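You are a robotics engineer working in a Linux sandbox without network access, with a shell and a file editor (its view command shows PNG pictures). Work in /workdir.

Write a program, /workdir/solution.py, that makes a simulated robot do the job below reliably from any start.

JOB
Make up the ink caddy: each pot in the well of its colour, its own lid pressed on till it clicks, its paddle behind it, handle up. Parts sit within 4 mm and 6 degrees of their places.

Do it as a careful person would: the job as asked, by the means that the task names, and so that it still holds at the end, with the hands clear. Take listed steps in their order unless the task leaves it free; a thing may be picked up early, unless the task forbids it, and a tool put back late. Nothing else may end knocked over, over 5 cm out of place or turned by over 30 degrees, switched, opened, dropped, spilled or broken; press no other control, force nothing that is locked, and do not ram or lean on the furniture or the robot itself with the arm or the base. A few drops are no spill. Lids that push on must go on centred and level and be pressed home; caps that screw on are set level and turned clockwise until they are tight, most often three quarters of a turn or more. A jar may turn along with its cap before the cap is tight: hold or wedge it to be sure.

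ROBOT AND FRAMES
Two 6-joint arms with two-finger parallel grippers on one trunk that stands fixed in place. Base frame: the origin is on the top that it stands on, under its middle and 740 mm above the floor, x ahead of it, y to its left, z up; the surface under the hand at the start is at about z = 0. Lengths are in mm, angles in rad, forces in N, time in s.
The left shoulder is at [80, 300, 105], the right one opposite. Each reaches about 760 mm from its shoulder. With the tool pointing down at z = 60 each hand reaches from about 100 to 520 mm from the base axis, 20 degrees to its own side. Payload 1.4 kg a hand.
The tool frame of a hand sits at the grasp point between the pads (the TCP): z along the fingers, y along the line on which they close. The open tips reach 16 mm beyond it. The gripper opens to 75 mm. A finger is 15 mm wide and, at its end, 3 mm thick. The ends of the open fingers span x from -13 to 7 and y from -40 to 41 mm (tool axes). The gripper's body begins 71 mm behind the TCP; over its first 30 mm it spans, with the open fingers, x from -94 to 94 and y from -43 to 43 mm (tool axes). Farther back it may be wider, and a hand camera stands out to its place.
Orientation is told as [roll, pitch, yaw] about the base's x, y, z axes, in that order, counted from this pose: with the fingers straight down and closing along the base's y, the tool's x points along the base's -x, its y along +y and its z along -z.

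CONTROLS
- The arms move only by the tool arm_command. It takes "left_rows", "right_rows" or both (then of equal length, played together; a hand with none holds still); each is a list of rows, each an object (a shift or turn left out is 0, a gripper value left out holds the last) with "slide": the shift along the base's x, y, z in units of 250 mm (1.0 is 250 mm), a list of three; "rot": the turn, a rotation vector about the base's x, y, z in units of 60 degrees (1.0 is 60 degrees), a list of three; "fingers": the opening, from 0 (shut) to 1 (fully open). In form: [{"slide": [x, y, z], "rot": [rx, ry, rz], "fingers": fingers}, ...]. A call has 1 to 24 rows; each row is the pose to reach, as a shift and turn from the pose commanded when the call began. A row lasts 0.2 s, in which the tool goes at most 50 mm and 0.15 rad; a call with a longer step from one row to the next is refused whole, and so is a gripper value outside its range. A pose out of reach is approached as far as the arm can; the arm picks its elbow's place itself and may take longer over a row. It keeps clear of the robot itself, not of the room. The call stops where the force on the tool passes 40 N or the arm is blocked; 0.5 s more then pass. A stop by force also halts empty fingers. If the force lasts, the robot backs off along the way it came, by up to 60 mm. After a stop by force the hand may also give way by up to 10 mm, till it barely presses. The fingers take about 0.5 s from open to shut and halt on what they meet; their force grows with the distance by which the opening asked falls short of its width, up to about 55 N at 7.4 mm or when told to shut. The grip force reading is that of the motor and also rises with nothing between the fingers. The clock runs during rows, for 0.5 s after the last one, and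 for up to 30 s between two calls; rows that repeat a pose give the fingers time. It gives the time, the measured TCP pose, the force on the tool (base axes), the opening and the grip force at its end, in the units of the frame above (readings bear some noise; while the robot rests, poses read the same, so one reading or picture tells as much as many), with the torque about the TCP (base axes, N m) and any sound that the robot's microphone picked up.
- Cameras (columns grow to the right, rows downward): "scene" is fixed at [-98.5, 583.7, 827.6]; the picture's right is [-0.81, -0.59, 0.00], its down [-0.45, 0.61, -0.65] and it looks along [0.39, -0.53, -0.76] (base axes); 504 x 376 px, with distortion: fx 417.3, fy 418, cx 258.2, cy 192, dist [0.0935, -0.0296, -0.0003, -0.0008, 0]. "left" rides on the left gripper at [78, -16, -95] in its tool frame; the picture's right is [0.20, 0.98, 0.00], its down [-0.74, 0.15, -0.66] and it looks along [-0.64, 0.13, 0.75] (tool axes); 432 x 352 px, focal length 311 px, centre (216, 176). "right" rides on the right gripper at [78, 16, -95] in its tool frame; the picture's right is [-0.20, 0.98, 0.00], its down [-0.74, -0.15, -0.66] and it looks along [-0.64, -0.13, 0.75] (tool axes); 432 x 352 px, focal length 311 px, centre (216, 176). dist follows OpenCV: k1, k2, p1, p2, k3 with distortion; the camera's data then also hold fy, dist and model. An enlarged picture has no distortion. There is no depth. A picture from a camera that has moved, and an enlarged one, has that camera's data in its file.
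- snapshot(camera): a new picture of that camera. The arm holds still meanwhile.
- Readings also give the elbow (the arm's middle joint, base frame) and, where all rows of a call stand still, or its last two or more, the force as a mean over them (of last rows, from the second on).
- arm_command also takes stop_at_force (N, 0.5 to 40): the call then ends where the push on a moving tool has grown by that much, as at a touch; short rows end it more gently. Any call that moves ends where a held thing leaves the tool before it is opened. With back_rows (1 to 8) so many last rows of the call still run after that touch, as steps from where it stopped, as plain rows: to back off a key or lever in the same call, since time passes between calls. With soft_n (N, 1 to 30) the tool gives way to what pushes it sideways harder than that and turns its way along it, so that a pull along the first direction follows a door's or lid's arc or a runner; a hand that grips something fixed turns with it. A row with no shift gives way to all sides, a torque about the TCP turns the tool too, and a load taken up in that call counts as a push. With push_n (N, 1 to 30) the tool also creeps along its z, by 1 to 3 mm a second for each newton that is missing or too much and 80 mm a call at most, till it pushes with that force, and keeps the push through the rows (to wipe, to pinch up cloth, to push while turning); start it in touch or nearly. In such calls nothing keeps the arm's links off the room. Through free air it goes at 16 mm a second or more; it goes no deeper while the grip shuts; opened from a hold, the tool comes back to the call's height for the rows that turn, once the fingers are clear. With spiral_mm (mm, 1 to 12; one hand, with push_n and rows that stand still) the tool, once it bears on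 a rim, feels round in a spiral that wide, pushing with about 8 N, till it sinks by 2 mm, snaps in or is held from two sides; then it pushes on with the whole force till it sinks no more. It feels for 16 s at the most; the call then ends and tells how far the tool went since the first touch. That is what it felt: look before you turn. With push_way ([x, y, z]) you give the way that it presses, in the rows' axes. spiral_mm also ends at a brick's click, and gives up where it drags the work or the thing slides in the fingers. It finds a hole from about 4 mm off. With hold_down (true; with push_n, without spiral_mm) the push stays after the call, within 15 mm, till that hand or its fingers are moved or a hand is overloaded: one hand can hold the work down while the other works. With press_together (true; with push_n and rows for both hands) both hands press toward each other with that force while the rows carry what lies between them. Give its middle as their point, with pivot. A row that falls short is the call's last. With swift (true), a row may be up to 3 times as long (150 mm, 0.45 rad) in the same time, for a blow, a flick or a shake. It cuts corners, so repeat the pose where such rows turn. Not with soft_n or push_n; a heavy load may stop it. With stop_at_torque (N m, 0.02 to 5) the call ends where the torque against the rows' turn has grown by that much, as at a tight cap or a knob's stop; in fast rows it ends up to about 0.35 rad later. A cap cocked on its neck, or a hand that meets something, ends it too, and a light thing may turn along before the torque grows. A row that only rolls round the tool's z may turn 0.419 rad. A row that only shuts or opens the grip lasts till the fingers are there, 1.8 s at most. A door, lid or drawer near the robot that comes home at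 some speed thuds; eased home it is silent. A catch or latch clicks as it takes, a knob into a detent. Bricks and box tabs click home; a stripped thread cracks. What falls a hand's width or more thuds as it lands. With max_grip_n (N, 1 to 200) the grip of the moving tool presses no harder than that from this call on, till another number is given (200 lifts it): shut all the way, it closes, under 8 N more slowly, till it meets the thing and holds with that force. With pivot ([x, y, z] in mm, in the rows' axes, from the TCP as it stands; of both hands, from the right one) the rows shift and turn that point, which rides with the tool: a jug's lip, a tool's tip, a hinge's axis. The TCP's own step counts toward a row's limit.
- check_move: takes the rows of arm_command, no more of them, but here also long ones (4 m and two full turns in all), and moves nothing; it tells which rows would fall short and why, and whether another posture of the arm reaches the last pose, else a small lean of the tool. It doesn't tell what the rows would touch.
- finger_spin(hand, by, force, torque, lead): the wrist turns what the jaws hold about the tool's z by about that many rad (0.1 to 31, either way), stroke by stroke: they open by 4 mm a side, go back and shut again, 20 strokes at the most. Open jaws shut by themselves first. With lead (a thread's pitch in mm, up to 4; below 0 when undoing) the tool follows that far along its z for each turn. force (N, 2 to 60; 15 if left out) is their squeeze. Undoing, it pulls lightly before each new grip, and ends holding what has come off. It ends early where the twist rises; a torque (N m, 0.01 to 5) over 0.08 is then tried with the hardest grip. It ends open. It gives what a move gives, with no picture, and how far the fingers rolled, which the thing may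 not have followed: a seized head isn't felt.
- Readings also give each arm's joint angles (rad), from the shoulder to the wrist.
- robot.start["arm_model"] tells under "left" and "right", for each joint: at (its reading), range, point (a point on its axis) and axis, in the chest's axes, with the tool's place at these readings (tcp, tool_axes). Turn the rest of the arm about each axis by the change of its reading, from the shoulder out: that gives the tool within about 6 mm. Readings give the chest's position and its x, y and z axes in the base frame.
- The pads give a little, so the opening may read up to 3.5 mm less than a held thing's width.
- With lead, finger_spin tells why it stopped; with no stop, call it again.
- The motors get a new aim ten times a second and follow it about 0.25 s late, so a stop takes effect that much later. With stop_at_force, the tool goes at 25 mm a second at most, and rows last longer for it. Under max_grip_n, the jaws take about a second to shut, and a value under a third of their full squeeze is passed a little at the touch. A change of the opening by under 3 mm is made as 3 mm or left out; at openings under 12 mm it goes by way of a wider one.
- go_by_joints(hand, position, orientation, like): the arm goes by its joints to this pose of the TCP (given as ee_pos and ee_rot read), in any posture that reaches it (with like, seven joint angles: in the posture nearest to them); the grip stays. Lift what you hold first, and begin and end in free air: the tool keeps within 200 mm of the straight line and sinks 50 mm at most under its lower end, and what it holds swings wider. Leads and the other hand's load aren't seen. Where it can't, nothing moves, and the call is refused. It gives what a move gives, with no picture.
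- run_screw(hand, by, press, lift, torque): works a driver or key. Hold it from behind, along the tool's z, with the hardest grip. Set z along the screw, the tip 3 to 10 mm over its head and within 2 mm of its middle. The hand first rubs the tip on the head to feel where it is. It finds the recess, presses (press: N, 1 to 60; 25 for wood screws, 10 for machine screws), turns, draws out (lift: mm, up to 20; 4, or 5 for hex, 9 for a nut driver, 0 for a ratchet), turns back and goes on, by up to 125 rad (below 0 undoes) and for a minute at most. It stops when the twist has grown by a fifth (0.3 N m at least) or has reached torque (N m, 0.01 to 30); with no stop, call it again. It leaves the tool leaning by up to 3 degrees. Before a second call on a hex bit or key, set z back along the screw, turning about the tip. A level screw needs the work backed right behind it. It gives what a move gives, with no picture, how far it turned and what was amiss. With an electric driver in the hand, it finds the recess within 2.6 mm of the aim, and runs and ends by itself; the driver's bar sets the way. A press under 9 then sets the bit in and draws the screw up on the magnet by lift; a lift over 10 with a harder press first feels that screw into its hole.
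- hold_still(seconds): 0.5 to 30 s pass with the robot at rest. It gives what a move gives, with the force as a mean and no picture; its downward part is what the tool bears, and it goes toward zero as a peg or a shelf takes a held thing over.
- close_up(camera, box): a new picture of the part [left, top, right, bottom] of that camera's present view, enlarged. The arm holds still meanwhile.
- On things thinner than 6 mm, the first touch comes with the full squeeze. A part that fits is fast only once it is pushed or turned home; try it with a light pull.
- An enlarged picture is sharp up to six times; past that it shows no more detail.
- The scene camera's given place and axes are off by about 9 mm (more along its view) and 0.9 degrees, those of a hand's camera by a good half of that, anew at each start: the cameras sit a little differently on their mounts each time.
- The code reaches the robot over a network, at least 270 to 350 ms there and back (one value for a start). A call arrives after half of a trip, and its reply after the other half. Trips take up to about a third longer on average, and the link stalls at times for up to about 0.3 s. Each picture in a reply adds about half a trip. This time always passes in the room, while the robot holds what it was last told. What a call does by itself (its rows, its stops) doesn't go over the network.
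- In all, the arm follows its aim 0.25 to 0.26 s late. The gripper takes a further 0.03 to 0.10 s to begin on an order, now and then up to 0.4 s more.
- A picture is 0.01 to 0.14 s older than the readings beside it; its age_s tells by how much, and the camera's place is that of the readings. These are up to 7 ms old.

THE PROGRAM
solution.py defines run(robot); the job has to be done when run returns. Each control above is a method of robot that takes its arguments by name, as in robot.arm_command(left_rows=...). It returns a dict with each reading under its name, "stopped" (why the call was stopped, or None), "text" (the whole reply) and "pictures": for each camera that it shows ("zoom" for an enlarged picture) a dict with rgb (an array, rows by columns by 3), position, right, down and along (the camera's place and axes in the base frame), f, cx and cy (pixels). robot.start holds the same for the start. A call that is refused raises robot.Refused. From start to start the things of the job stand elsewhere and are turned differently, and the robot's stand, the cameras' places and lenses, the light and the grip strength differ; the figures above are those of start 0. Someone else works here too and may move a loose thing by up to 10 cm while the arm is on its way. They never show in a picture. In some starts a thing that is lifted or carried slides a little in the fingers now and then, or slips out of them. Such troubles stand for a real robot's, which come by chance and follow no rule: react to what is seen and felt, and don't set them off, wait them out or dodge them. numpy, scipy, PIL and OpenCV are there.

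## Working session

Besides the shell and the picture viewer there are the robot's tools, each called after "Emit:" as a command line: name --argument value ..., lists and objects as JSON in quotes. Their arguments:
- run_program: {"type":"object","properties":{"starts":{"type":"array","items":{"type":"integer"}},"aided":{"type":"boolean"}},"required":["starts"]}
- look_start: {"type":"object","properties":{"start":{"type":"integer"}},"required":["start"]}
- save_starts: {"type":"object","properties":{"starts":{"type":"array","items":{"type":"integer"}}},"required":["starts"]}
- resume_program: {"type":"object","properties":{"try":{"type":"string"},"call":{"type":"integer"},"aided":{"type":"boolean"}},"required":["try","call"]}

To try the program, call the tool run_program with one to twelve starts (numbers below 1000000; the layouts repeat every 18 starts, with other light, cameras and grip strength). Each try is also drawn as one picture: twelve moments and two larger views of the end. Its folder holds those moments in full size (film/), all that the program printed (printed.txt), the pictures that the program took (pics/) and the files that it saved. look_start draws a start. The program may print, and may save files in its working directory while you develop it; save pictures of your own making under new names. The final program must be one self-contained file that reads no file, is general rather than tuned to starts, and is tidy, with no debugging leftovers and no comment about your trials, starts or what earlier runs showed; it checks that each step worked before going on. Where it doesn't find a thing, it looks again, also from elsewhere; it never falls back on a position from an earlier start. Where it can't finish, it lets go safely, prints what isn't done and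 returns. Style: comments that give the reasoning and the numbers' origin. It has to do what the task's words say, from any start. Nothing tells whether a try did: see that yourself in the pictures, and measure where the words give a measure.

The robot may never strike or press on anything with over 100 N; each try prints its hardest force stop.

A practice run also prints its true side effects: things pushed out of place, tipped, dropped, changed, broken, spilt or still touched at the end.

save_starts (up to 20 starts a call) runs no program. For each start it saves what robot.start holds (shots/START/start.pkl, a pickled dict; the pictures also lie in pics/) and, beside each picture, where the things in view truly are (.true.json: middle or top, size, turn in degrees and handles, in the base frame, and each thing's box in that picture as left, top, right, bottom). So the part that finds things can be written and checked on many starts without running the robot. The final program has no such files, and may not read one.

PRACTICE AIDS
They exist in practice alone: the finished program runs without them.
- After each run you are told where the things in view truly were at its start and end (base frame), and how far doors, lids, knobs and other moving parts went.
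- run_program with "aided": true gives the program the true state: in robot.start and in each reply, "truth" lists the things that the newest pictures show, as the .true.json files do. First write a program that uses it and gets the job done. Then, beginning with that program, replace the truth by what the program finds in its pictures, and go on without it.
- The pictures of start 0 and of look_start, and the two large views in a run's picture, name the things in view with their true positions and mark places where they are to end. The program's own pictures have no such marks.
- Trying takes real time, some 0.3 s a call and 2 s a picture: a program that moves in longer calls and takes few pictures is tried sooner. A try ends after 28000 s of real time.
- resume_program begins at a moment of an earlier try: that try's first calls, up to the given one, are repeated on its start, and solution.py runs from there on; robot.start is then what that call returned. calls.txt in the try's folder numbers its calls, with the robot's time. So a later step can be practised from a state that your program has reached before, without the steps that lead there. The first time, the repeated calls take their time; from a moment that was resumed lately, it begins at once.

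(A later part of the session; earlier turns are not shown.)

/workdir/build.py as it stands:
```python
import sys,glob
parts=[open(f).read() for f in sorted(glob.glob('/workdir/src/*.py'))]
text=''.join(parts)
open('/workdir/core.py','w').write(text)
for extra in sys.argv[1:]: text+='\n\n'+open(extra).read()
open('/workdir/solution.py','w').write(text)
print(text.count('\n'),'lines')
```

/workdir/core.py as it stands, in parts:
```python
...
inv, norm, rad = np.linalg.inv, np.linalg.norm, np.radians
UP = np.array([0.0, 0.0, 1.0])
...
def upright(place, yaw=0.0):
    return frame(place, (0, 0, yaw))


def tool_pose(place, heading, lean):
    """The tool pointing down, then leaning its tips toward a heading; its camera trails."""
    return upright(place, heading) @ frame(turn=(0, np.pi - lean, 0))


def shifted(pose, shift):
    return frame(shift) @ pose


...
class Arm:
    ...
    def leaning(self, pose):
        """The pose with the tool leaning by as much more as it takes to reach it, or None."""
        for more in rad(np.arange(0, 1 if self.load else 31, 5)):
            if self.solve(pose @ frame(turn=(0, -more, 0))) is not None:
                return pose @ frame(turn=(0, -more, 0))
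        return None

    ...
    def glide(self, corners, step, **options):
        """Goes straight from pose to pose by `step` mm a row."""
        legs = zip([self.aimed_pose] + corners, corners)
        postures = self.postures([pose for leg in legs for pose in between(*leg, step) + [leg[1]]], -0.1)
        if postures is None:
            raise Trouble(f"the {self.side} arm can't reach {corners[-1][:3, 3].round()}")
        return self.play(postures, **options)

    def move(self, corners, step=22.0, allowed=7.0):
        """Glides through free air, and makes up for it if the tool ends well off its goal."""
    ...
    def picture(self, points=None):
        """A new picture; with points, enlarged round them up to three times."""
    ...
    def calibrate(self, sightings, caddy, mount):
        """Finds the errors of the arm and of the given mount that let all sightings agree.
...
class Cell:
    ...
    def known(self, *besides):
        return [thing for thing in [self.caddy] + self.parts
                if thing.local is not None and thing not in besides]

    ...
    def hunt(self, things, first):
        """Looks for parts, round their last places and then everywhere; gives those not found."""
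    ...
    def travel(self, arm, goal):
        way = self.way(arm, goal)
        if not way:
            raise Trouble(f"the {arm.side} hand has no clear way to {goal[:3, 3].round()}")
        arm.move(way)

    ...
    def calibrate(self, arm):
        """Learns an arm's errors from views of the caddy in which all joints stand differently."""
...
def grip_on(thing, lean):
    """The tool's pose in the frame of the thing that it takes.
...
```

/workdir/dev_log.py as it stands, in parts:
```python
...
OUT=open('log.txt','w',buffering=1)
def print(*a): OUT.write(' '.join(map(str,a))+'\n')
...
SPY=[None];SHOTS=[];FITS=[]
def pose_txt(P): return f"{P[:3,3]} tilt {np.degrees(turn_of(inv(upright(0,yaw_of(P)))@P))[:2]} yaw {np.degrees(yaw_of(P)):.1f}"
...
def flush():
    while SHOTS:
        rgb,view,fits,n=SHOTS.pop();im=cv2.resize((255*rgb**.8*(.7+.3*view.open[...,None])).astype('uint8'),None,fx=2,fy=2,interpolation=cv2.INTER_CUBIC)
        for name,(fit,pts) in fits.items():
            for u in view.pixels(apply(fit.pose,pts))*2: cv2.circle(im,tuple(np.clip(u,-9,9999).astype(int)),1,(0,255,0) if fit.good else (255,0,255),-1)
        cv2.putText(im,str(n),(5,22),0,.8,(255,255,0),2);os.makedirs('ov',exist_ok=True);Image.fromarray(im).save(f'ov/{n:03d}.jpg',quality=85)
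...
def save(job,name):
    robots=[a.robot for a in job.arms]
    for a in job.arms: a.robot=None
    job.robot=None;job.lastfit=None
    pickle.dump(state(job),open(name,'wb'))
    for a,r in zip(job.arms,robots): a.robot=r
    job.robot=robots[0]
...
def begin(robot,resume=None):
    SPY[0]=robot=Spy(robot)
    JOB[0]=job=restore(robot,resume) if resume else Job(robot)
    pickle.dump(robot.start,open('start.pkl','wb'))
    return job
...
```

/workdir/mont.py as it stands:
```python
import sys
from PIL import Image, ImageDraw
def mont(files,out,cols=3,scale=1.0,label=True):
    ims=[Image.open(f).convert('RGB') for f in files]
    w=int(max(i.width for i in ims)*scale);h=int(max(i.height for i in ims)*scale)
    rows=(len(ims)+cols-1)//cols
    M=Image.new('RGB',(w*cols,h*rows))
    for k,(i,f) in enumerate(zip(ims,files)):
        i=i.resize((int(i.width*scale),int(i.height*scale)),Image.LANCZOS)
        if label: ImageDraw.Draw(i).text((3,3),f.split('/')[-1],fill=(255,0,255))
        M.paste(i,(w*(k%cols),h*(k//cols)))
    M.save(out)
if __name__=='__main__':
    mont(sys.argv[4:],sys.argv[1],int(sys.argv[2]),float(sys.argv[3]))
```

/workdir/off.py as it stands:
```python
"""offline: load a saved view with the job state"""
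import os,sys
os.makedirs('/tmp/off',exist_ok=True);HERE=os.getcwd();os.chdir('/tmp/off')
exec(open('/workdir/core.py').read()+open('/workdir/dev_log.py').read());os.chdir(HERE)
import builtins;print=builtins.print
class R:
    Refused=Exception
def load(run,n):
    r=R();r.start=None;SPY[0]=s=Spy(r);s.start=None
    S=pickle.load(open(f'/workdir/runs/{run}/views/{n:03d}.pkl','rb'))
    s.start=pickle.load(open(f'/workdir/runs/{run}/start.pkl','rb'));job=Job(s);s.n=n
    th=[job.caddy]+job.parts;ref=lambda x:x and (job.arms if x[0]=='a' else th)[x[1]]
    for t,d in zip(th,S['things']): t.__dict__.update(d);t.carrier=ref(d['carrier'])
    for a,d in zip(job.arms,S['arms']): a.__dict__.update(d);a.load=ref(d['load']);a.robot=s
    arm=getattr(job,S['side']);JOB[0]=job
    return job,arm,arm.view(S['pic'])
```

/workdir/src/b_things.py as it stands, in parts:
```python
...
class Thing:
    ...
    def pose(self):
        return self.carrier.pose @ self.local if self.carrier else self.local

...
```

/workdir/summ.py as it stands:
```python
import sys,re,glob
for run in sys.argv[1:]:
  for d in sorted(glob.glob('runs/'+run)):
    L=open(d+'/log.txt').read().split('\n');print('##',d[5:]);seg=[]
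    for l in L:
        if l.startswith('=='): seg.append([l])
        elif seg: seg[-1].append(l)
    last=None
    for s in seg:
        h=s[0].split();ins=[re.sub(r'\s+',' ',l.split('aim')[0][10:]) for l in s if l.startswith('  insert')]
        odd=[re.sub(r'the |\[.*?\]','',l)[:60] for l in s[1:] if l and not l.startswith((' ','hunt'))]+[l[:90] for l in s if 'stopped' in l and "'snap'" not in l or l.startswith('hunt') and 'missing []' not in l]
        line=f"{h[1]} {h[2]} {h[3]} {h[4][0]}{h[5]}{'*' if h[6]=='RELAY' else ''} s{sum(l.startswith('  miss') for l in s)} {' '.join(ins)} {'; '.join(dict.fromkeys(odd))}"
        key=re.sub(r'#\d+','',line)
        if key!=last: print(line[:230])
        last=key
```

View /workdir/start0/pics/000_scene.png

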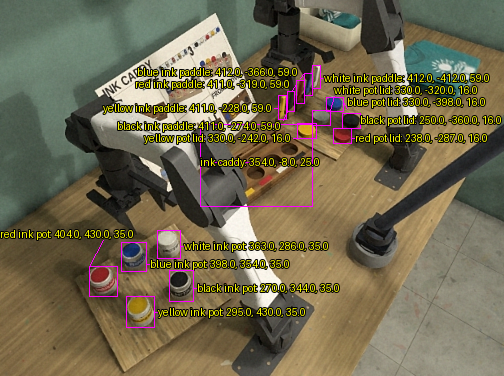

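```bash
cd /workdir && python3 summ.py '026_*' | cut -c1-200
```

```text
## 026_start13
black pot #60 l22 s7 97 True [0.5 1. 0.8]  
white pot #104 l14 s0  white pot isn't where it was
white pot #110 l14 s3 131 True [-0.4 -0.1 -0.2]  
red pot #142 l10 s3 166 True [-0.3 1.2 -0.5]  
yellow pot #171 l10 s3 194 True [ 1. -0.2 -0.3]  
blue pot #199 l10 s3 221 True [ 0.3 0.1 -0.1]  
blue lid #226 r26 s15 313 True [-0.4 0.4 0.4]  blue lid doesn't go into its place
blue lid #318 r26 s15 396 True [-0.2 -0.4 -0.1]  blue lid doesn't go into its place
blue lid #401 r26 s15 484 True [ 0.1 -0.6 0.3]  blue lid doesn't go into its place
blue lid #489 r26 s15 568 True [-0.5 0.6 0.3]  blue lid doesn't go into its place
blue lid #573 r26 s15 656 True [-0.3 0. 0.4]  blue lid doesn't go into its place
blue lid #661 r26 s15 744 True [-1. 0.6 0.2]  blue lid doesn't go into its place
yellow lid #749 r18 s5 787 True [-0.8 -0.2 -0.3]  
red lid #792 r10 s3 814 True [-0. -0.4 -0.9]  
white lid #819 r10 s5 850 True [-1.3 0.6 0.8]  
black lid #855 r10 s3 877 True [-0.2 0.4 0.3]  
blue paddle #882 r26* s3 908 True [ 1.3 -0.5 2.2]  
blue paddle #913 l22 s18 1014 True [-0.4 0.1 1.3]  blue paddle doesn't go into its place
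blue paddle #1019 l22 s3 1040 True [ 1.4 -0.1 1.7]  
yellow paddle #1045 r26* s12 1076 False [-0.6 -0.3 26. ]  1085 False [-0.1 0. 25.8]  1111 True [ 3.7 -0.7 0.3]  right arm can't reach ; yellow paddle has met rim of its place
yellow paddle #1116 r26* s22 1144 False [-0.1 -0.6 4. ]  1169 False [-0.2 -0.6 4.2]  1196 False [-0. -0.6 4.1]  1216 False [-0.7 0.2 3.9]  1232 False [ 2.9 -1.1 37.9]  1247 False [-3.3 -0.6 39.3]  125
yellow paddle #1264 r26* s24 1291 False [0.7 0.1 3.6]  1319 False [ 0.3 -1. 3.5]  1362 False [-0. -0.8 3.5]  1376 False [ 2.9 -0.8 37.8]  1420 True [ 0.9 -0.1 -0.8]  yellow paddle has met rim of its p
yellow paddle #1425 r26* s23 1457 False [-0.1 0.2 4. ]  1473 False [-0.1 0.1 4. ]  1490 False [ 0.8 -0.5 4.1]  1519 False [0.3 0.2 3.7]  1536 False [ 0.5 -0.9 3.4]  1551 False [-2.7 -0.3 38.9]  1565 T
yellow paddle #1570 r26* s21 1596 False [ 0.4 -0.2 4. ]  1617 False [ 0.3 -0.3 3.5]  1643 False [ 0.9 -1.4 4.2]  1658 False [ 0. -0.2 4. ]  1678 False [ 3. -0.7 37.5]  1694 False [-2.4 0.6 38.6]  1707
yellow paddle #1712 r26* s28 1742 False [0.1 0. 4.4]  1759 False [ 0.3 -0. 3.7]  1785 False [ 1. -0.6 3.9]  1819 False [-0.1 -0.7 3.9]  1848 False [ 3.1 -0.3 37.7]  1888 True [0.7 0. 1.2]  yellow padd
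red paddle #1893 r26 s2 1911 True [ 1.2 -0.3 2.1]  
white paddle #1916 r14 s3 1941 True [ 0.8 -0.2 -0.1]  right arm can't reach 
white paddle #1946 r14 s5 1987 True [-0.2 -0.4 3. ]  
black paddle #2024 r10 s7 2047 False [-0.5 -0.3 21.7]  2061 False [-0.3 -0.4 12.6]  right arm can't reach ; Traceback (most recent call last):; <run_path>.Trouble: left hand was held up on its way to 
## 026_start3
black pot #66 l22 s15 155 True [ 0.7 -0.1 0.4]  
white pot #160 l14 s3 183 True [1.4 1. 0.7]  
red pot #189 l10 s3 209 True [ 0.9 -1.3 -1.3]  
yellow pot #214 l10 s4 244 True [-0.2 0.9 -0.5]  
blue pot #249 l10 s3 273 True [-1.2 0.7 -0.1]  
blue lid #278 r22 s12 352 True [-1.1 0.7 0.5]  right arm can't reach 
blue lid #357 r26 s4 393 True [ 1.4 0.6 -1.4]  
yellow lid #399 r14 s0  right hand was held up on its way to 
red lid #461 r10 s3 490 True [ 0.7 -0.1 -0.6]  
white lid #495 r10 s0  right hand was held up on its way to 
black lid #562 r10 s3 587 True [ 0. -0.1 0.7]  
blue paddle #592 r22* s3 623 True [2.4 0.6 2.1]  
blue paddle #628 l22 s4 677 True [ 0.4 -0.6 2.3]  left camera doesn't find caddy
blue paddle #682 l22 s12 727 False [-0.9 0.7 35.1]  753 False [-0.4 0.5 35.3]  765 False [-0.2 0.5 35.6]  776 True [-2. -0.2 1.6]  left camera doesn't find caddy; blue paddle has met rim of its place
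blue paddle #781 l22 s2  left camera doesn't find caddy; left hand can't reach place for blue paddle; arms can't take blue paddle to its place;   #817 stopped None {'left hand out of reach, approached
yellow paddle #832 r18* s3 861 True [-0.2 -0.4 0. ]  right hand can't reach place for yellow paddle
yellow paddle #866 r22* s22 890 False [-0.2 -0.5 4.2]  917 False [ 0.7 -0.1 4.1]  939 False [ 0.7 -0.8 4.1]  955 False [-0.7 -0.3 4.6]  974 False [ 4.5 -0.4 39.7]  992 False [-0.8 0.9 4.5]  1006 True 
yellow paddle #1011 r22* s26 1050 False [-0.1 -0.1 3.9]  1085 False [ 0.3 -0.6 4.2]  1111 False [ 0.3 -0.3 4.3]  1128 False [-0.2 0.1 4.2]  1151 False [ 2.2 -0.6 37.9]  1169 False [-0.3 0.5 4.5]  1180
yellow paddle #1185 r22* s18 1226 False [-0.4 -0.4 4.3]  1258 False [ 0.2 -0.7 4.1]  1276 False [ 0.4 -0.5 4.4]  1307 True [-0.9 0.4 -0. ]  
yellow paddle #1312 l22 s4 1348 True [ 0.3 -0.5 2.7]  
red paddle #1353 r22 s3 1384 True [ 1. -0.2 1.6]  
red paddle #1389 l22 s3 1414 True [0.6 0.7 3. ]  
red paddle #1419 l22 s5  left hand can't reach place for red paddle; Traceback (most recent call last):; <run_path>.Trouble: left hand can't reach place for red padd; During handling of above exceptio
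```

```bash
cd /workdir && grep -n -A28 "== yellow lid" runs/026_start3/log.txt | head -60 | cut -c1-200; cat data.py
```

```text
227:== yellow lid #399 right 14 direct [358.   78.6  57.1]
228-  settle #405 [0.9 0.9 0.4]
229-the right hand was held up on its way to [ 315. -229.   28.]
230-hunt # 411 missing [] ['yellow lid [ 318.8 -229.5    8.5] 9']
231:== yellow lid #411 right 14 direct [358.   78.6  57.1]
232-the right hand was held up on its way to [ 316. -229.   28.]
233-  locate #421 white paddle False [11 0.24 r0.29 v0.82] 
234-hunt # 421 missing [] ['yellow lid [ 318.4 -229.3    8.4] 9']
235:== yellow lid #421 right 14 direct [358.   78.6  57.1]
236-the right hand was held up on its way to [ 315. -229.   28.]
237-hunt # 431 missing [] ['yellow lid [ 318.7 -229.2    8.2] 9']
238:== yellow lid #431 right 14 direct [358.   78.6  57.1]
239-the right hand was held up on its way to [ 315. -228.   28.]
240-  locate #441 white paddle False [15 0.27 r0.31 v1.00] 
241-hunt # 441 missing [] ['yellow lid [ 318.7 -229.2    8.6] 9']
242:== yellow lid #441 right 14 direct [358.   78.6  57.1]
243-the right hand was held up on its way to [ 315. -228.   28.]
244-hunt # 451 missing [] ['yellow lid [ 318.5 -229.2    8.3] 9']
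245:== yellow lid #451 right 14 direct [358.   78.6  57.1]
246-the right hand was held up on its way to [ 316. -229.   28.]
247-  locate #461 white paddle False [11 0.24 r0.30 v0.82] 
248-hunt # 461 missing [] ['yellow lid [ 318.6 -229.2    8.4] 9']
249-== red lid #461 right 10 direct [353.6  15.2  57.5]
250-  grip #469 0.0 -> 48.8 58.0 at [ 233.2 -259.7   25.5]
251-  load #473 [28 0.78 r0.55 v0.67] in hand [ 2.4  0.1 16.3] [324.  -17.   86.2] tilt [ 0.3 -1.2] yaw 45.5
252-  caddy True [178 0.94 r0.50 v0.32] [367.6  13.1  -0.5] tilt [-0.2  0.1] yaw -92.6
253-  miss [-28.8 -30.8  31.6] [0 0.00 r0.12 v0.00]
254-  settle #479 [-0.5  0.6  2.1]
255-  load #480 [29 0.81 r0.76 v0.67] in hand [ 2.3  0.1 16.9] [352.4  14.4  77. ] tilt [0.3 0.7] yaw 45.4
256-  caddy True [124 0.87 r0.25 v0.24] [369.8  11.4   0.1] tilt [-0.1  0.1] yaw -93.0
257-  miss [-2.4  1.4 21.9] [39 0.95 r0.33 v0.34]
258-  settle #484 [ 0.  -0.2 -0.9]
259-  load #485 [29 0.81 r0.76 v0.67] in hand [ 2.2  0.2 17.4] [354.9  13.   74.8] tilt [ 0.  -1.3] yaw 45.5
260-  caddy True [122 0.86 r0.25 v0.24] [369.6  11.6  -0.2] tilt [-0.1  0.1] yaw -92.9
261-  miss [ 0.2 -0.1 20. ] [37 0.84 r0.38 v0.36]
262-  #490 stopped None {'heard': 'snap'}
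263-  #490 text ['heard: snap']
264-  insert #490 True [ 0.7 -0.1 -0.6] aim [ -0.4   0.4 -19.5] F [-0.7  0.   9.6]
265-  grip #492 60.0 -> 59.6 0.0 at [356.  12.  76.]
266-  caddy True [225 0.90 r0.34 v0.41] [369.2  12.3   0.7] tilt [-0.   0.2] yaw -92.9
267-  locate #495 red lid True [46 0.85 r0.83 v1.00] [ 0.8 -0.2  1.8]
268-hunt # 495 missing [] ['red lid [355.   13.6  57.5] 55']
269-== white lid #495 right 10 direct [351.2 -48.9  56. ]
270-  settle #501 [-0.7  1.2  0.1]
271-the right hand was held up on its way to [ 308. -305.   29.]
272-hunt # 507 missing [] ['white lid [ 309.6 -306.9    8.7] 9']
273-== white lid #507 right 10 direct [351.2 -48.9  56. ]
from off import *
import glob
def name_of(t): return 'ink caddy' if isinstance(t,Caddy) else f"{t.colour} "+{Pot:'ink pot',Lid:'pot lid',Paddle:'ink paddle'}[type(t)]
def sweep_views(pattern='024_*'):
    for run in sorted(glob.glob('/workdir/runs/'+pattern)):
        run=os.path.basename(run);log=open(f'/workdir/runs/{run}/log.txt').read().split('\n')
        starts=[int(l.split('#')[-1]) for l in log if l.startswith('calib')];ends=[int(l.split()[1]) for l in log if l.startswith('swept')]
        for a,b in zip(starts,ends):
            for f in sorted(glob.glob(f'/workdir/runs/{run}/views/*.pkl')):
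                if a<int(f[-7:-4])<=b: yield run,int(f[-7:-4])
TR={}
def truth_of(run):
    if run not in TR:
        TR[run]={}
        for f in sorted(glob.glob(f'/workdir/runs/{run}/views/*.pkl')):
            for t in pickle.load(open(f,'rb'))['truth'] or []: TR[run][t['name']]=t
    return TR[run]
def true_poses(run,job):
    T=truth_of(run);P=lambda t:upright((*t['centre'][:2],t['foot_top_z'][0]),rad(t['yaw']))
    G=job.caddy.pose@inv(P(T['ink caddy']))
    return {t:G@P(T[name_of(t)])@upright(0,np.pi/2) for t in job.parts if name_of(t) in T}
```

```bash
cd /workdir && sed -n 403,412p runs/026_start3/calls.txt | cut -c1-400; ls runs/026_start3 | head -20; python3 - <<'E'
from data import *
job,arm,v=load('026_start3',403)
for t in job.known(): print(t,pose_txt(t.pose))
print(pose_txt(arm.pose))
E
```

```text
403 840.0 s snapshot
404 842.6 s arm_command
405 845.1 s arm_command
406 846.7 s arm_command
407 848.2 s arm_command
408 849.6 s arm_command
409 853.0 s arm_command
410 854.4 s arm_command
411 854.8 s snapshot
412 858.5 s arm_command
calls.txt
film
film.png
log.txt
ov
pics
printed.txt
solution.py
start.pkl
views
caddy [369.4  13.1   1. ] tilt [0.  0.1] yaw -92.8
blue pot [359.9 142.6  15.2] tilt [-0. -0.] yaw -2.8
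yellow pot [358.1  78.6  16.1] tilt [-0.1 -0.3] yaw -2.8
red pot [353.9  15.2  16.6] tilt [ 0.  -0.4] yaw -2.8
white pot [351.4 -47.8  15.5] tilt [ 0.2 -0.1] yaw -2.8
black pot [ 349.3 -114.    14.5] tilt [ 0.2 -0.2] yaw -2.8
blue lid [361.4 142.9  56.6] tilt [-0. -0.] yaw 87.2
yellow lid [ 317.4 -228.7    7.7] tilt [ 0. -0.] yaw -163.3
red lid [ 235.1 -258.1    8.3] tilt [-0.  0.] yaw -177.9
white lid [ 308.9 -306.1    8.2] tilt [-0. -0.] yaw 169.4
black lid [ 227.5 -337.8    8.1] tilt [0. 0.] yaw 147.4
blue paddle [ 384.  -359.6    8.8] tilt [0. 0.] yaw -5.8
yellow paddle [ 398.2 -223.1    7.1] tilt [ 0.1 -0.8] yaw -3.8
red paddle [ 389.2 -313.1    9. ] tilt [-0.4 -0.1] yaw -3.7
white paddle [ 383.2 -405.     8.7] tilt [-1.3  0.3] yaw -5.7
black paddle [ 404.4 -270.1    9. ] tilt [0.2 0.2] yaw -5.0
[ 312.6 -229.3   45.4] tilt [ -0.  166.5] yaw 2.5
```

```bash
cd /workdir && ls runs/026_start3/pics | sed -n 1,5p; ls runs/026_start3/ov | tr '\n' ' ' | cut -c1-900; python3 mont.py pics/m.png 2 0.75 runs/026_start3/ov/403.jpg runs/026_start3/ov/411.jpg runs/026_start3/ov/499.jpg runs/026_start3/ov/465.jpg
```

```text
000_left.json
000_left.png
000_right.json
000_right.png
000_scene.json
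007.jpg 021.jpg 023.jpg 025.jpg 027.jpg 030.jpg 032.jpg 046.jpg 048.jpg 050.jpg 052.jpg 054.jpg 056.jpg 058.jpg 060.jpg 062.jpg 064.jpg 066.jpg 069.jpg 071.jpg 078.jpg 086.jpg 092.jpg 098.jpg 1004.jpg 1011.jpg 1013.jpg 1015.jpg 1023.jpg 103.jpg 1030.jpg 1037.jpg 1044.jpg 1048.jpg 1054.jpg 106.jpg 1062.jpg 1069.jpg 1076.jpg 1083.jpg 1089.jpg 1096.jpg 1103.jpg 1109.jpg 1115.jpg 1119.jpg 1126.jpg 1132.jpg 114.jpg 1140.jpg 1147.jpg 1150.jpg 1155.jpg 1160.jpg 1167.jpg 1173.jpg 1178.jpg 1185.jpg 1187.jpg 1189.jpg 119.jpg 1196.jpg 1204.jpg 1211.jpg 1218.jpg 1224.jpg 1230.jpg 1235.jpg 1242.jpg 1249.jpg 125.jpg 1256.jpg 1262.jpg 127.jpg 1270.jpg 1274.jpg 1280.jpg 1288.jpg 1295.jpg 130.jpg 1302.jpg 1305.jpg 1312.jpg 1315.jpg 1317.jpg 1326.jpg 1334.jpg 1341.jpg 1346.jpg 1353.jpg 1356.jpg 1358.jpg 1367.jpg 137.jpg 1375.jpg 1382.jpg 1389.jpg 1392.jpg 1394.jpg 1401.jpg 1408.jpg 1412.jpg 1419.jpg 1421.
```

```bash
cd /workdir && python3 mont.py pics/m.png 2 0.75 runs/026_start3/ov/403.jpg runs/026_start3/ov/411.jpg runs/026_start3/ov/499.jpg runs/026_start3/ov/467.jpg 2>&1 | tail -1; ls runs/026_start3/ov | grep -E '^(40|41|46|49|50)' | tr '\n' ' '
```

```text
FileNotFoundError: [Errno 2] No such file or directory: 'runs/026_start3/ov/467.jpg'
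401.jpg 403.jpg 411.jpg 413.jpg 415.jpg 461.jpg 463.jpg 465.jpg 495.jpg 497.jpg 499.jpg 507.jpg 509.jpg 
```

View /workdir/pics/m.png

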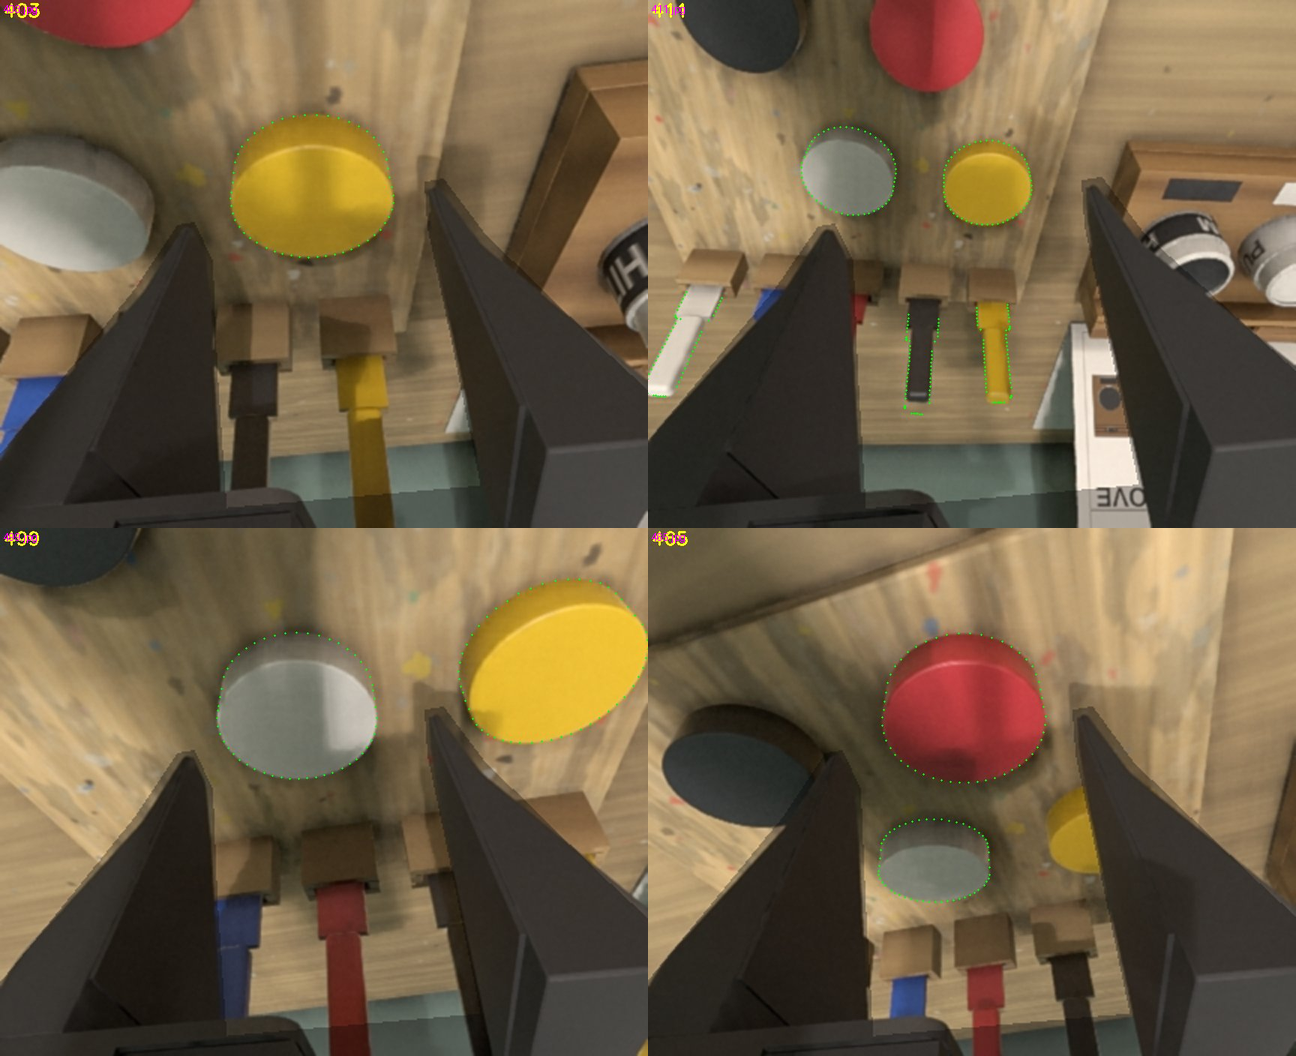

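```bash
cd /workdir && cat > dev7.py <<'E'
def run(robot):
    job=begin(robot);r=SPY[0]
    try:
        for arm in job.arms: arm.move([arm.leaning(shifted(arm.pose, 30 * UP))])
        arm=job.right;job.calibrate(arm);job.hunt(job.paddles+job.lids,arm)
        thing=job.lids[1];grip=grip_on(thing,rad(14));arm.opening=70
        heading=rad(2.5)
        tool=lambda lift:upright(thing.pose[:3,3]+lift*UP,heading)@grip
        job.travel(arm,tool(71));arm.move([tool(25)],14)
        L=job.left
        L.move([tool_pose((300,150,170),rad(-60),rad(20))]);L.move([tool_pose((330,-20,130),rad(-80),rad(40))])
        Image.fromarray(L.picture()['rgb']).save('side0.png')
        for lift in range(22,-1,-2):
            rep=arm.glide([tool(lift)],2)
            print(lift,(arm.pose-tool(lift))[:3,3],np.array(rep['right_wrist_force']),rep['right_torque'],pose_txt(arm.pose))
        Image.fromarray(L.picture()['rgb']).save('side1.png')
        Image.fromarray(L.picture(np.array([[200,-229,0],[430,-229,150]]))['rgb']).save('side2.png')
        Image.fromarray(r.close_up(camera='scene',box=[250,30,400,150])['pictures']['zoom']['rgb']).save('side3.png')
        arm.move([tool(71)],8)
    except Exception: traceback.print_exc(file=OUT)
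    flush()
E
python3 build.py dev_log.py dev7.py
```

```text
1453 lines
```

Emit:
run_program --starts '[3]' --aided true

```text
start 3: the program ran to its end; ended at 112 s after 62 calls; force stops 0; side effects: none; picture: runs/027_start3/film.png
truly, at the start (base frame, mm): ink caddy middle [369.0, 6.0, 25.0], turned -92.0 degrees; blue ink pot middle [405.0, 357.0, 35.0], turned -90.0 degrees; blue ink paddle middle [392.0, -366.0, 59.0], turned -95.0 degrees; yellow ink pot middle [285.0, 403.0, 35.0], turned -90.0 degrees; yellow ink paddle middle [405.0, -229.0, 59.0], turned -95.0 degrees; red ink pot middle [391.0, 432.0, 35.0], turned -90.0 degrees; red ink paddle middle [396.0, -320.0, 59.0], turned -95.0 degrees; white ink pot middle [389.0, 282.0, 35.0], turned -90.0 degrees; white ink paddle middle [391.0, -412.0, 59.0], turned -95.0 degrees; black ink pot middle [285.0, 313.0, 35.0], turned -90.0 degrees; black ink paddle middle [401.0, -274.0, 59.0], turned -95.0 degrees; blue pot lid middle [308.0, -390.0, 16.0], turned -95.0 degrees; yellow pot lid middle [323.0, -235.0, 16.0], turned -95.0 degrees; red pot lid middle [239.0, -266.0, 16.0], turned -95.0 degrees; white pot lid middle [315.0, -313.0, 16.0], turned -95.0 degrees; black pot lid middle [232.0, -345.0, 16.0], turned -95.0 degrees
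truly, at the end (base frame, mm): ink caddy middle [369.0, 6.0, 25.0], turned -92.0 degrees; blue ink pot middle [405.0, 357.0, 35.0], turned -90.0 degrees; blue ink paddle middle [392.0, -366.0, 59.0], turned -95.0 degrees; yellow ink pot middle [285.0, 403.0, 35.0], turned -90.0 degrees; yellow ink paddle middle [405.0, -229.0, 59.0], turned -95.0 degrees; red ink pot middle [391.0, 432.0, 35.0], turned -90.0 degrees; red ink paddle middle [395.0, -321.0, 59.0], turned -95.0 degrees; white ink pot middle [389.0, 282.0, 35.0], turned -90.0 degrees; white ink paddle middle [391.0, -412.0, 59.0], turned -95.0 degrees; black ink pot middle [285.0, 313.0, 35.0], turned -90.0 degrees; black ink paddle middle [405.0, -274.0, 59.0], turned -95.0 degrees; blue pot lid middle [308.0, -390.0, 16.0], turned -95.0 degrees; yellow pot lid middle [323.0, -235.0, 16.0], turned -95.0 degrees; red pot lid middle [239.0, -266.0, 16.0], turned -95.0 degrees; white pot lid middle [315.0, -313.0, 16.0], turned -95.0 degrees; black pot lid middle [232.0, -345.0, 16.0], turned -95.0 degrees
```

```bash
cd /workdir && tail -14 runs/027_start3/log.txt | cut -c1-170; python3 mont.py pics/m.png 2 1.4 runs/027_start3/side[0-3].png
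```

```text
  locate #31 white paddle False [26 0.67 r0.43 v0.70] 
hunt # 41 missing [] ['blue paddle [ 386.3 -371.1    8.9] 9', 'yellow paddle [ 395.  -234.     8.8] 9', 'red paddle [ 387.3 -326.6    8.3] 9', 'white paddle [ 383.8 -417.
22 [-1.1 -1.8 -3.5] [ 0.4 -0.2  1.6] [0.0, 0.05, 0.04] [ 315.1 -242.1   47. ] tilt [ -0.  166.4] yaw 2.1
20 [-1.5 -1.5 -2.5] [-0.2 -1.1  1.1] [0.03, 0.06, 0.04] [ 314.7 -241.9   46. ] tilt [ -0.  166.4] yaw 2.1
18 [-1.3 -1.8 -2.9] [-0.5  0.1  1.5] [0.01, 0.03, 0.01] [ 315.  -242.1   43.6] tilt [ -0.  166.4] yaw 2.1
16 [-1.2 -1.8 -2.7] [ 0.2 -0.6  2.8] [0.0, 0.03, 0.01] [ 315.1 -242.1   41.8] tilt [ -0.  166.4] yaw 2.1
14 [-0.5 -2.1 -2.1] [-0.1  0.4  1.6] [0.03, 0.05, 0.03] [ 315.8 -242.4   40.4] tilt [ -0.  166.4] yaw 2.0
12 [-1.3 -2.3 -2.3] [-0.3  0.1  1.4] [0.0, 0.03, 0.05] [ 315.  -242.6   38.3] tilt [ -0.  166.4] yaw 2.0
10 [-0.6 -2.1 -1.3] [-0.4  0.3  2. ] [-0.04, 0.02, -0.02] [ 315.7 -242.4   37.2] tilt [ -0.  166.2] yaw 2.0
8 [ 2.4 -1.5 -0.4] [0.8 0.3 2.4] [0.04, -0.04, 0.01] [ 318.6 -241.9   36.2] tilt [ -0.  165.5] yaw 2.0
6 [ 3.3 -1.4  0.9] [ 0.2 -1.1  3.7] [-0.04, -0.06, 0.0] [ 319.6 -241.8   35.4] tilt [ -0.  165.2] yaw 2.0
4 [ 5.4 -1.3  1.9] [0.5 0.2 3.6] [-0.08, -0.17, 0.02] [ 321.6 -241.7   34.5] tilt [ -0.  164.6] yaw 1.9
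2 [ 7.3 -1.5  3.1] [ 1.4 -0.3  4.3] [-0.11, -0.18, 0.0] [ 323.6 -241.9   33.6] tilt [ -0.  164.1] yaw 1.9
0 [ 7.8 -1.3  4.6] [-0.5 -0.7  5.8] [-0.13, -0.23, 0.01] [ 324.1 -241.7   33.1] tilt [ -0.  163.9] yaw 1.9
```

View /workdir/pics/m.png

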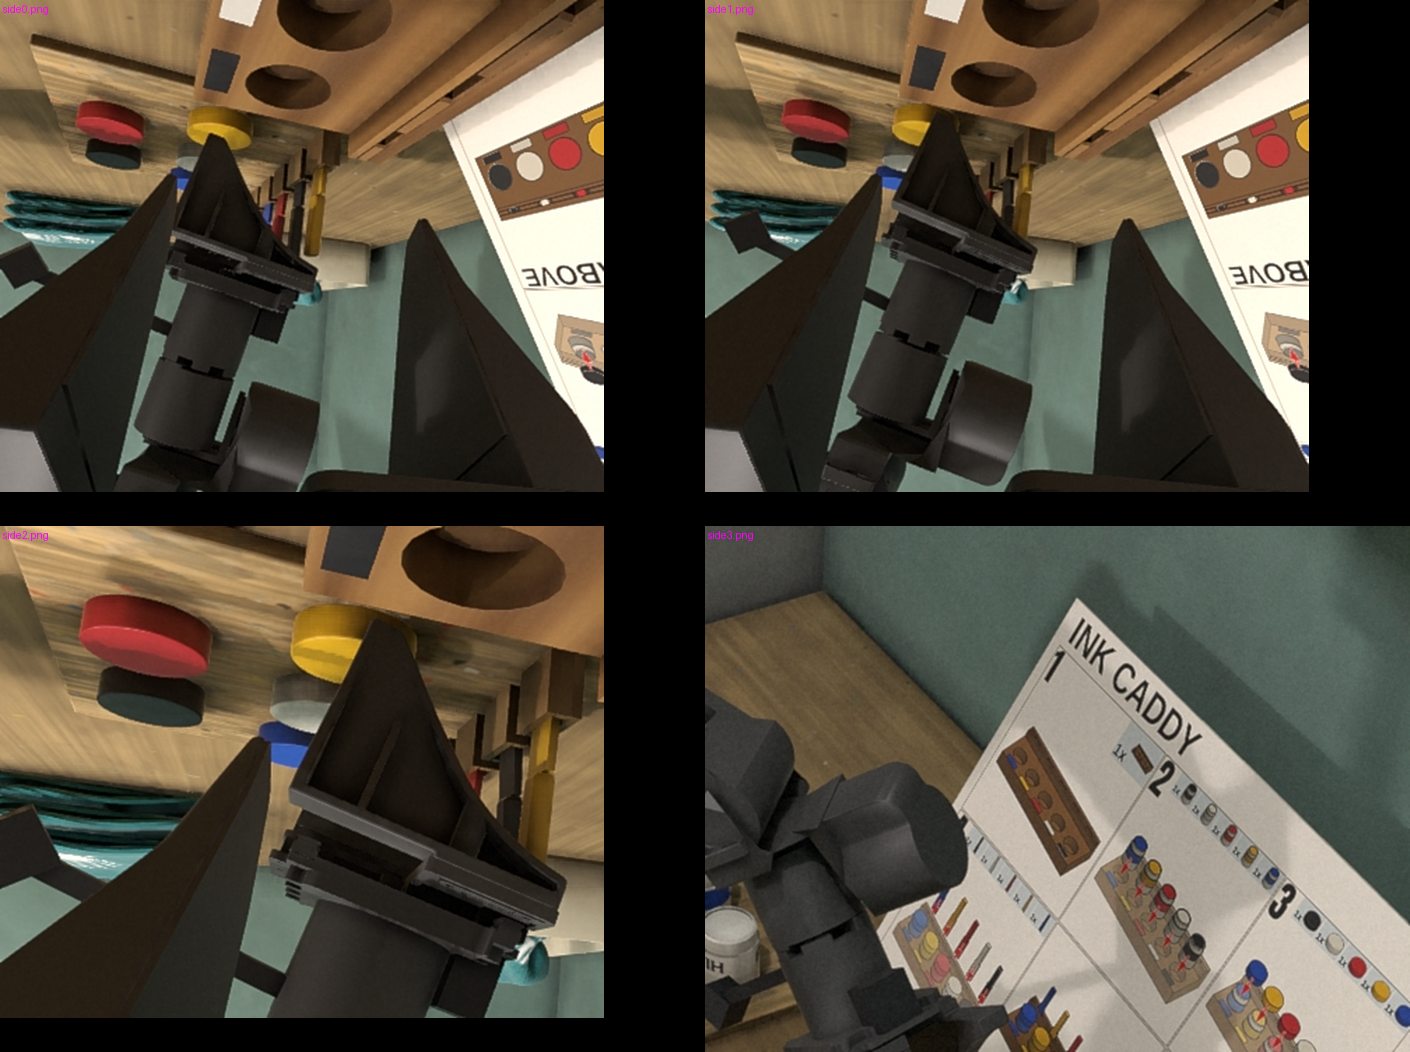

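```bash
cd /workdir && grep -A44 "== blue lid #226" runs/026_start13/log.txt | cut -c1-150
```

```text
== blue lid #226 right 26 direct [372.8 138.1  55.1]
  locate #229 white paddle False [6 0.22 r0.12 v0.48] 
  locate #231 white paddle False [8 0.14 r0.20 v1.00] 
  settle #233 [-0.2  0.6 -1. ]
  grip #235 0.0 -> 49.0 49.9 at [ 280.4 -427.3   28.2]
  load #240 [34 0.87 r0.63 v0.72] in hand [ 3.2 -0.3 20.7] [348.8 101.   83.8] tilt [-0.4 -0.6] yaw 53.2
  caddy True [68 0.88 r0.08 v0.13] [374.2   7.9  -1.4] tilt [-0.2 -0.2] yaw -96.2
  miss [-24.5 -36.7  30.5] [18 0.86 r0.16 v0.17]
  settle #246 [-0.6 -0.9 -2.6]
  load #247 [33 0.85 r0.75 v0.72] in hand [ 3.2 -0.3 20.6] [372.6 136.8  71.8] tilt [-0.2  0.5] yaw 53.6
  caddy None [37 0.16 r0.09 v0.39] [374.2   7.9  -1.4] tilt [-0.2 -0.2] yaw -96.2
  miss [-0.7 -0.9 18.5] [37 0.16 r0.09 v0.39]
  load #250 [36 0.95 r0.64 v0.70] in hand [ 3.3 -0.2 20.6] [347.7 102.6  83.4] tilt [-0.3 -0.5] yaw 53.6
  caddy True [68 0.89 r0.08 v0.13] [376.1   5.9  -0.7] tilt [-0.1 -0. ] yaw -96.6
  miss [-28.2 -33.   29. ] [18 1.00 r0.12 v0.15]
  settle #256 [0.6 1.3 4.2]
  load #257 [36 0.95 r0.50 v0.70] in hand [ 3.2 -0.3 20.8] [376.6 137.   79.4] tilt [ 0.1 -0.6] yaw 53.3
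  caddy None [33 0.12 r0.04 v0.44] [376.1   5.9  -0.7] tilt [-0.1 -0. ] yaw -96.6
  miss [ 0.7  1.5 25. ] [33 0.12 r0.04 v0.44]
  load #260 [35 0.92 r0.62 v0.70] in hand [ 3.3 -0.3 20.7] [350.1  98.6  79.4] tilt [-0.2  0.1] yaw 52.6
  caddy True [70 0.92 r0.08 v0.13] [376.2   5.7  -0.6] tilt [-0.1 -0.1] yaw -96.6
  miss [-26.  -36.6  25.1] [13 0.87 r0.12 v0.12]
  settle #266 [ 0.3 -0.2 -3.4]
  load #267 [33 0.87 r0.73 v0.70] in hand [ 3.3 -0.3 20.6] [377.3 136.2  72. ] tilt [-0.1  0.7] yaw 53.2
  caddy None [47 0.18 r0.10 v0.44] [376.2   5.7  -0.6] tilt [-0.1 -0.1] yaw -96.6
  miss [ 1.2  1.  17.6] [47 0.18 r0.10 v0.44]
  load #270 [34 0.89 r0.65 v0.70] in hand [ 3.2 -0.4 20.8] [349.5 100.   83.9] tilt [ 0.  -0.5] yaw 53.1
  caddy True [71 0.90 r0.08 v0.13] [375.9   6.3  -0.7] tilt [-0.1 -0. ] yaw -96.7
  miss [-26.4 -36.   29.5] [18 0.90 r0.12 v0.16]
  settle #277 [-1.3 -1.3  2.8]
  load #278 [37 0.97 r0.73 v0.70] in hand [ 3.2 -0.3 20.8] [373.6 133.6  78.2] tilt [-0.  -0.2] yaw 52.9
  caddy None [54 0.18 r0.09 v0.51] [375.9   6.3  -0.7] tilt [-0.1 -0. ] yaw -96.7
  miss [-2.2 -2.4 23.8] [54 0.18 r0.09 v0.51]
  load #281 [37 0.97 r0.60 v0.70] in hand [ 3.4 -0.2 20.5] [348.6 100.   78.3] tilt [-0.3  0.3] yaw 53.3
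  caddy True [72 0.92 r0.09 v0.13] [376.1   6.4  -0.6] tilt [-0.1 -0.1] yaw -96.6
  miss [-27.4 -35.8  24. ] [12 0.92 r0.12 v0.10]
  settle #286 [-0.3  0.3 -1. ]
  load #287 [36 0.95 r0.70 v0.70] in hand [ 3.2 -0.2 20.7] [377.7 138.7  74.2] tilt [ 0.2 -0.4] yaw 53.1
  caddy None [35 0.14 r0.04 v0.42] [376.1   6.4  -0.6] tilt [-0.1 -0.1] yaw -96.6
  miss [ 1.6  2.9 19.9] [35 0.14 r0.04 v0.42]
  load #290 [36 0.95 r0.60 v0.70] in hand [ 3.3 -0.3 20.7] [350.   98.4  82. ] tilt [ 0.1 -0. ] yaw 52.9
  caddy True [72 0.94 r0.08 v0.13] [376.2   5.9  -0.7] tilt [-0.1 -0. ] yaw -96.6
  miss [-26.  -37.1  27.7] [16 0.94 r0.12 v0.14]
  settle #297 [1.  1.6 3.5]
  load #298 [33 0.85 r0.48 v0.72] in hand [ 3.3 -0.2 20.7] [375.2 134.7  78.7] tilt [ 0.1 -0.7] yaw 53.0
```

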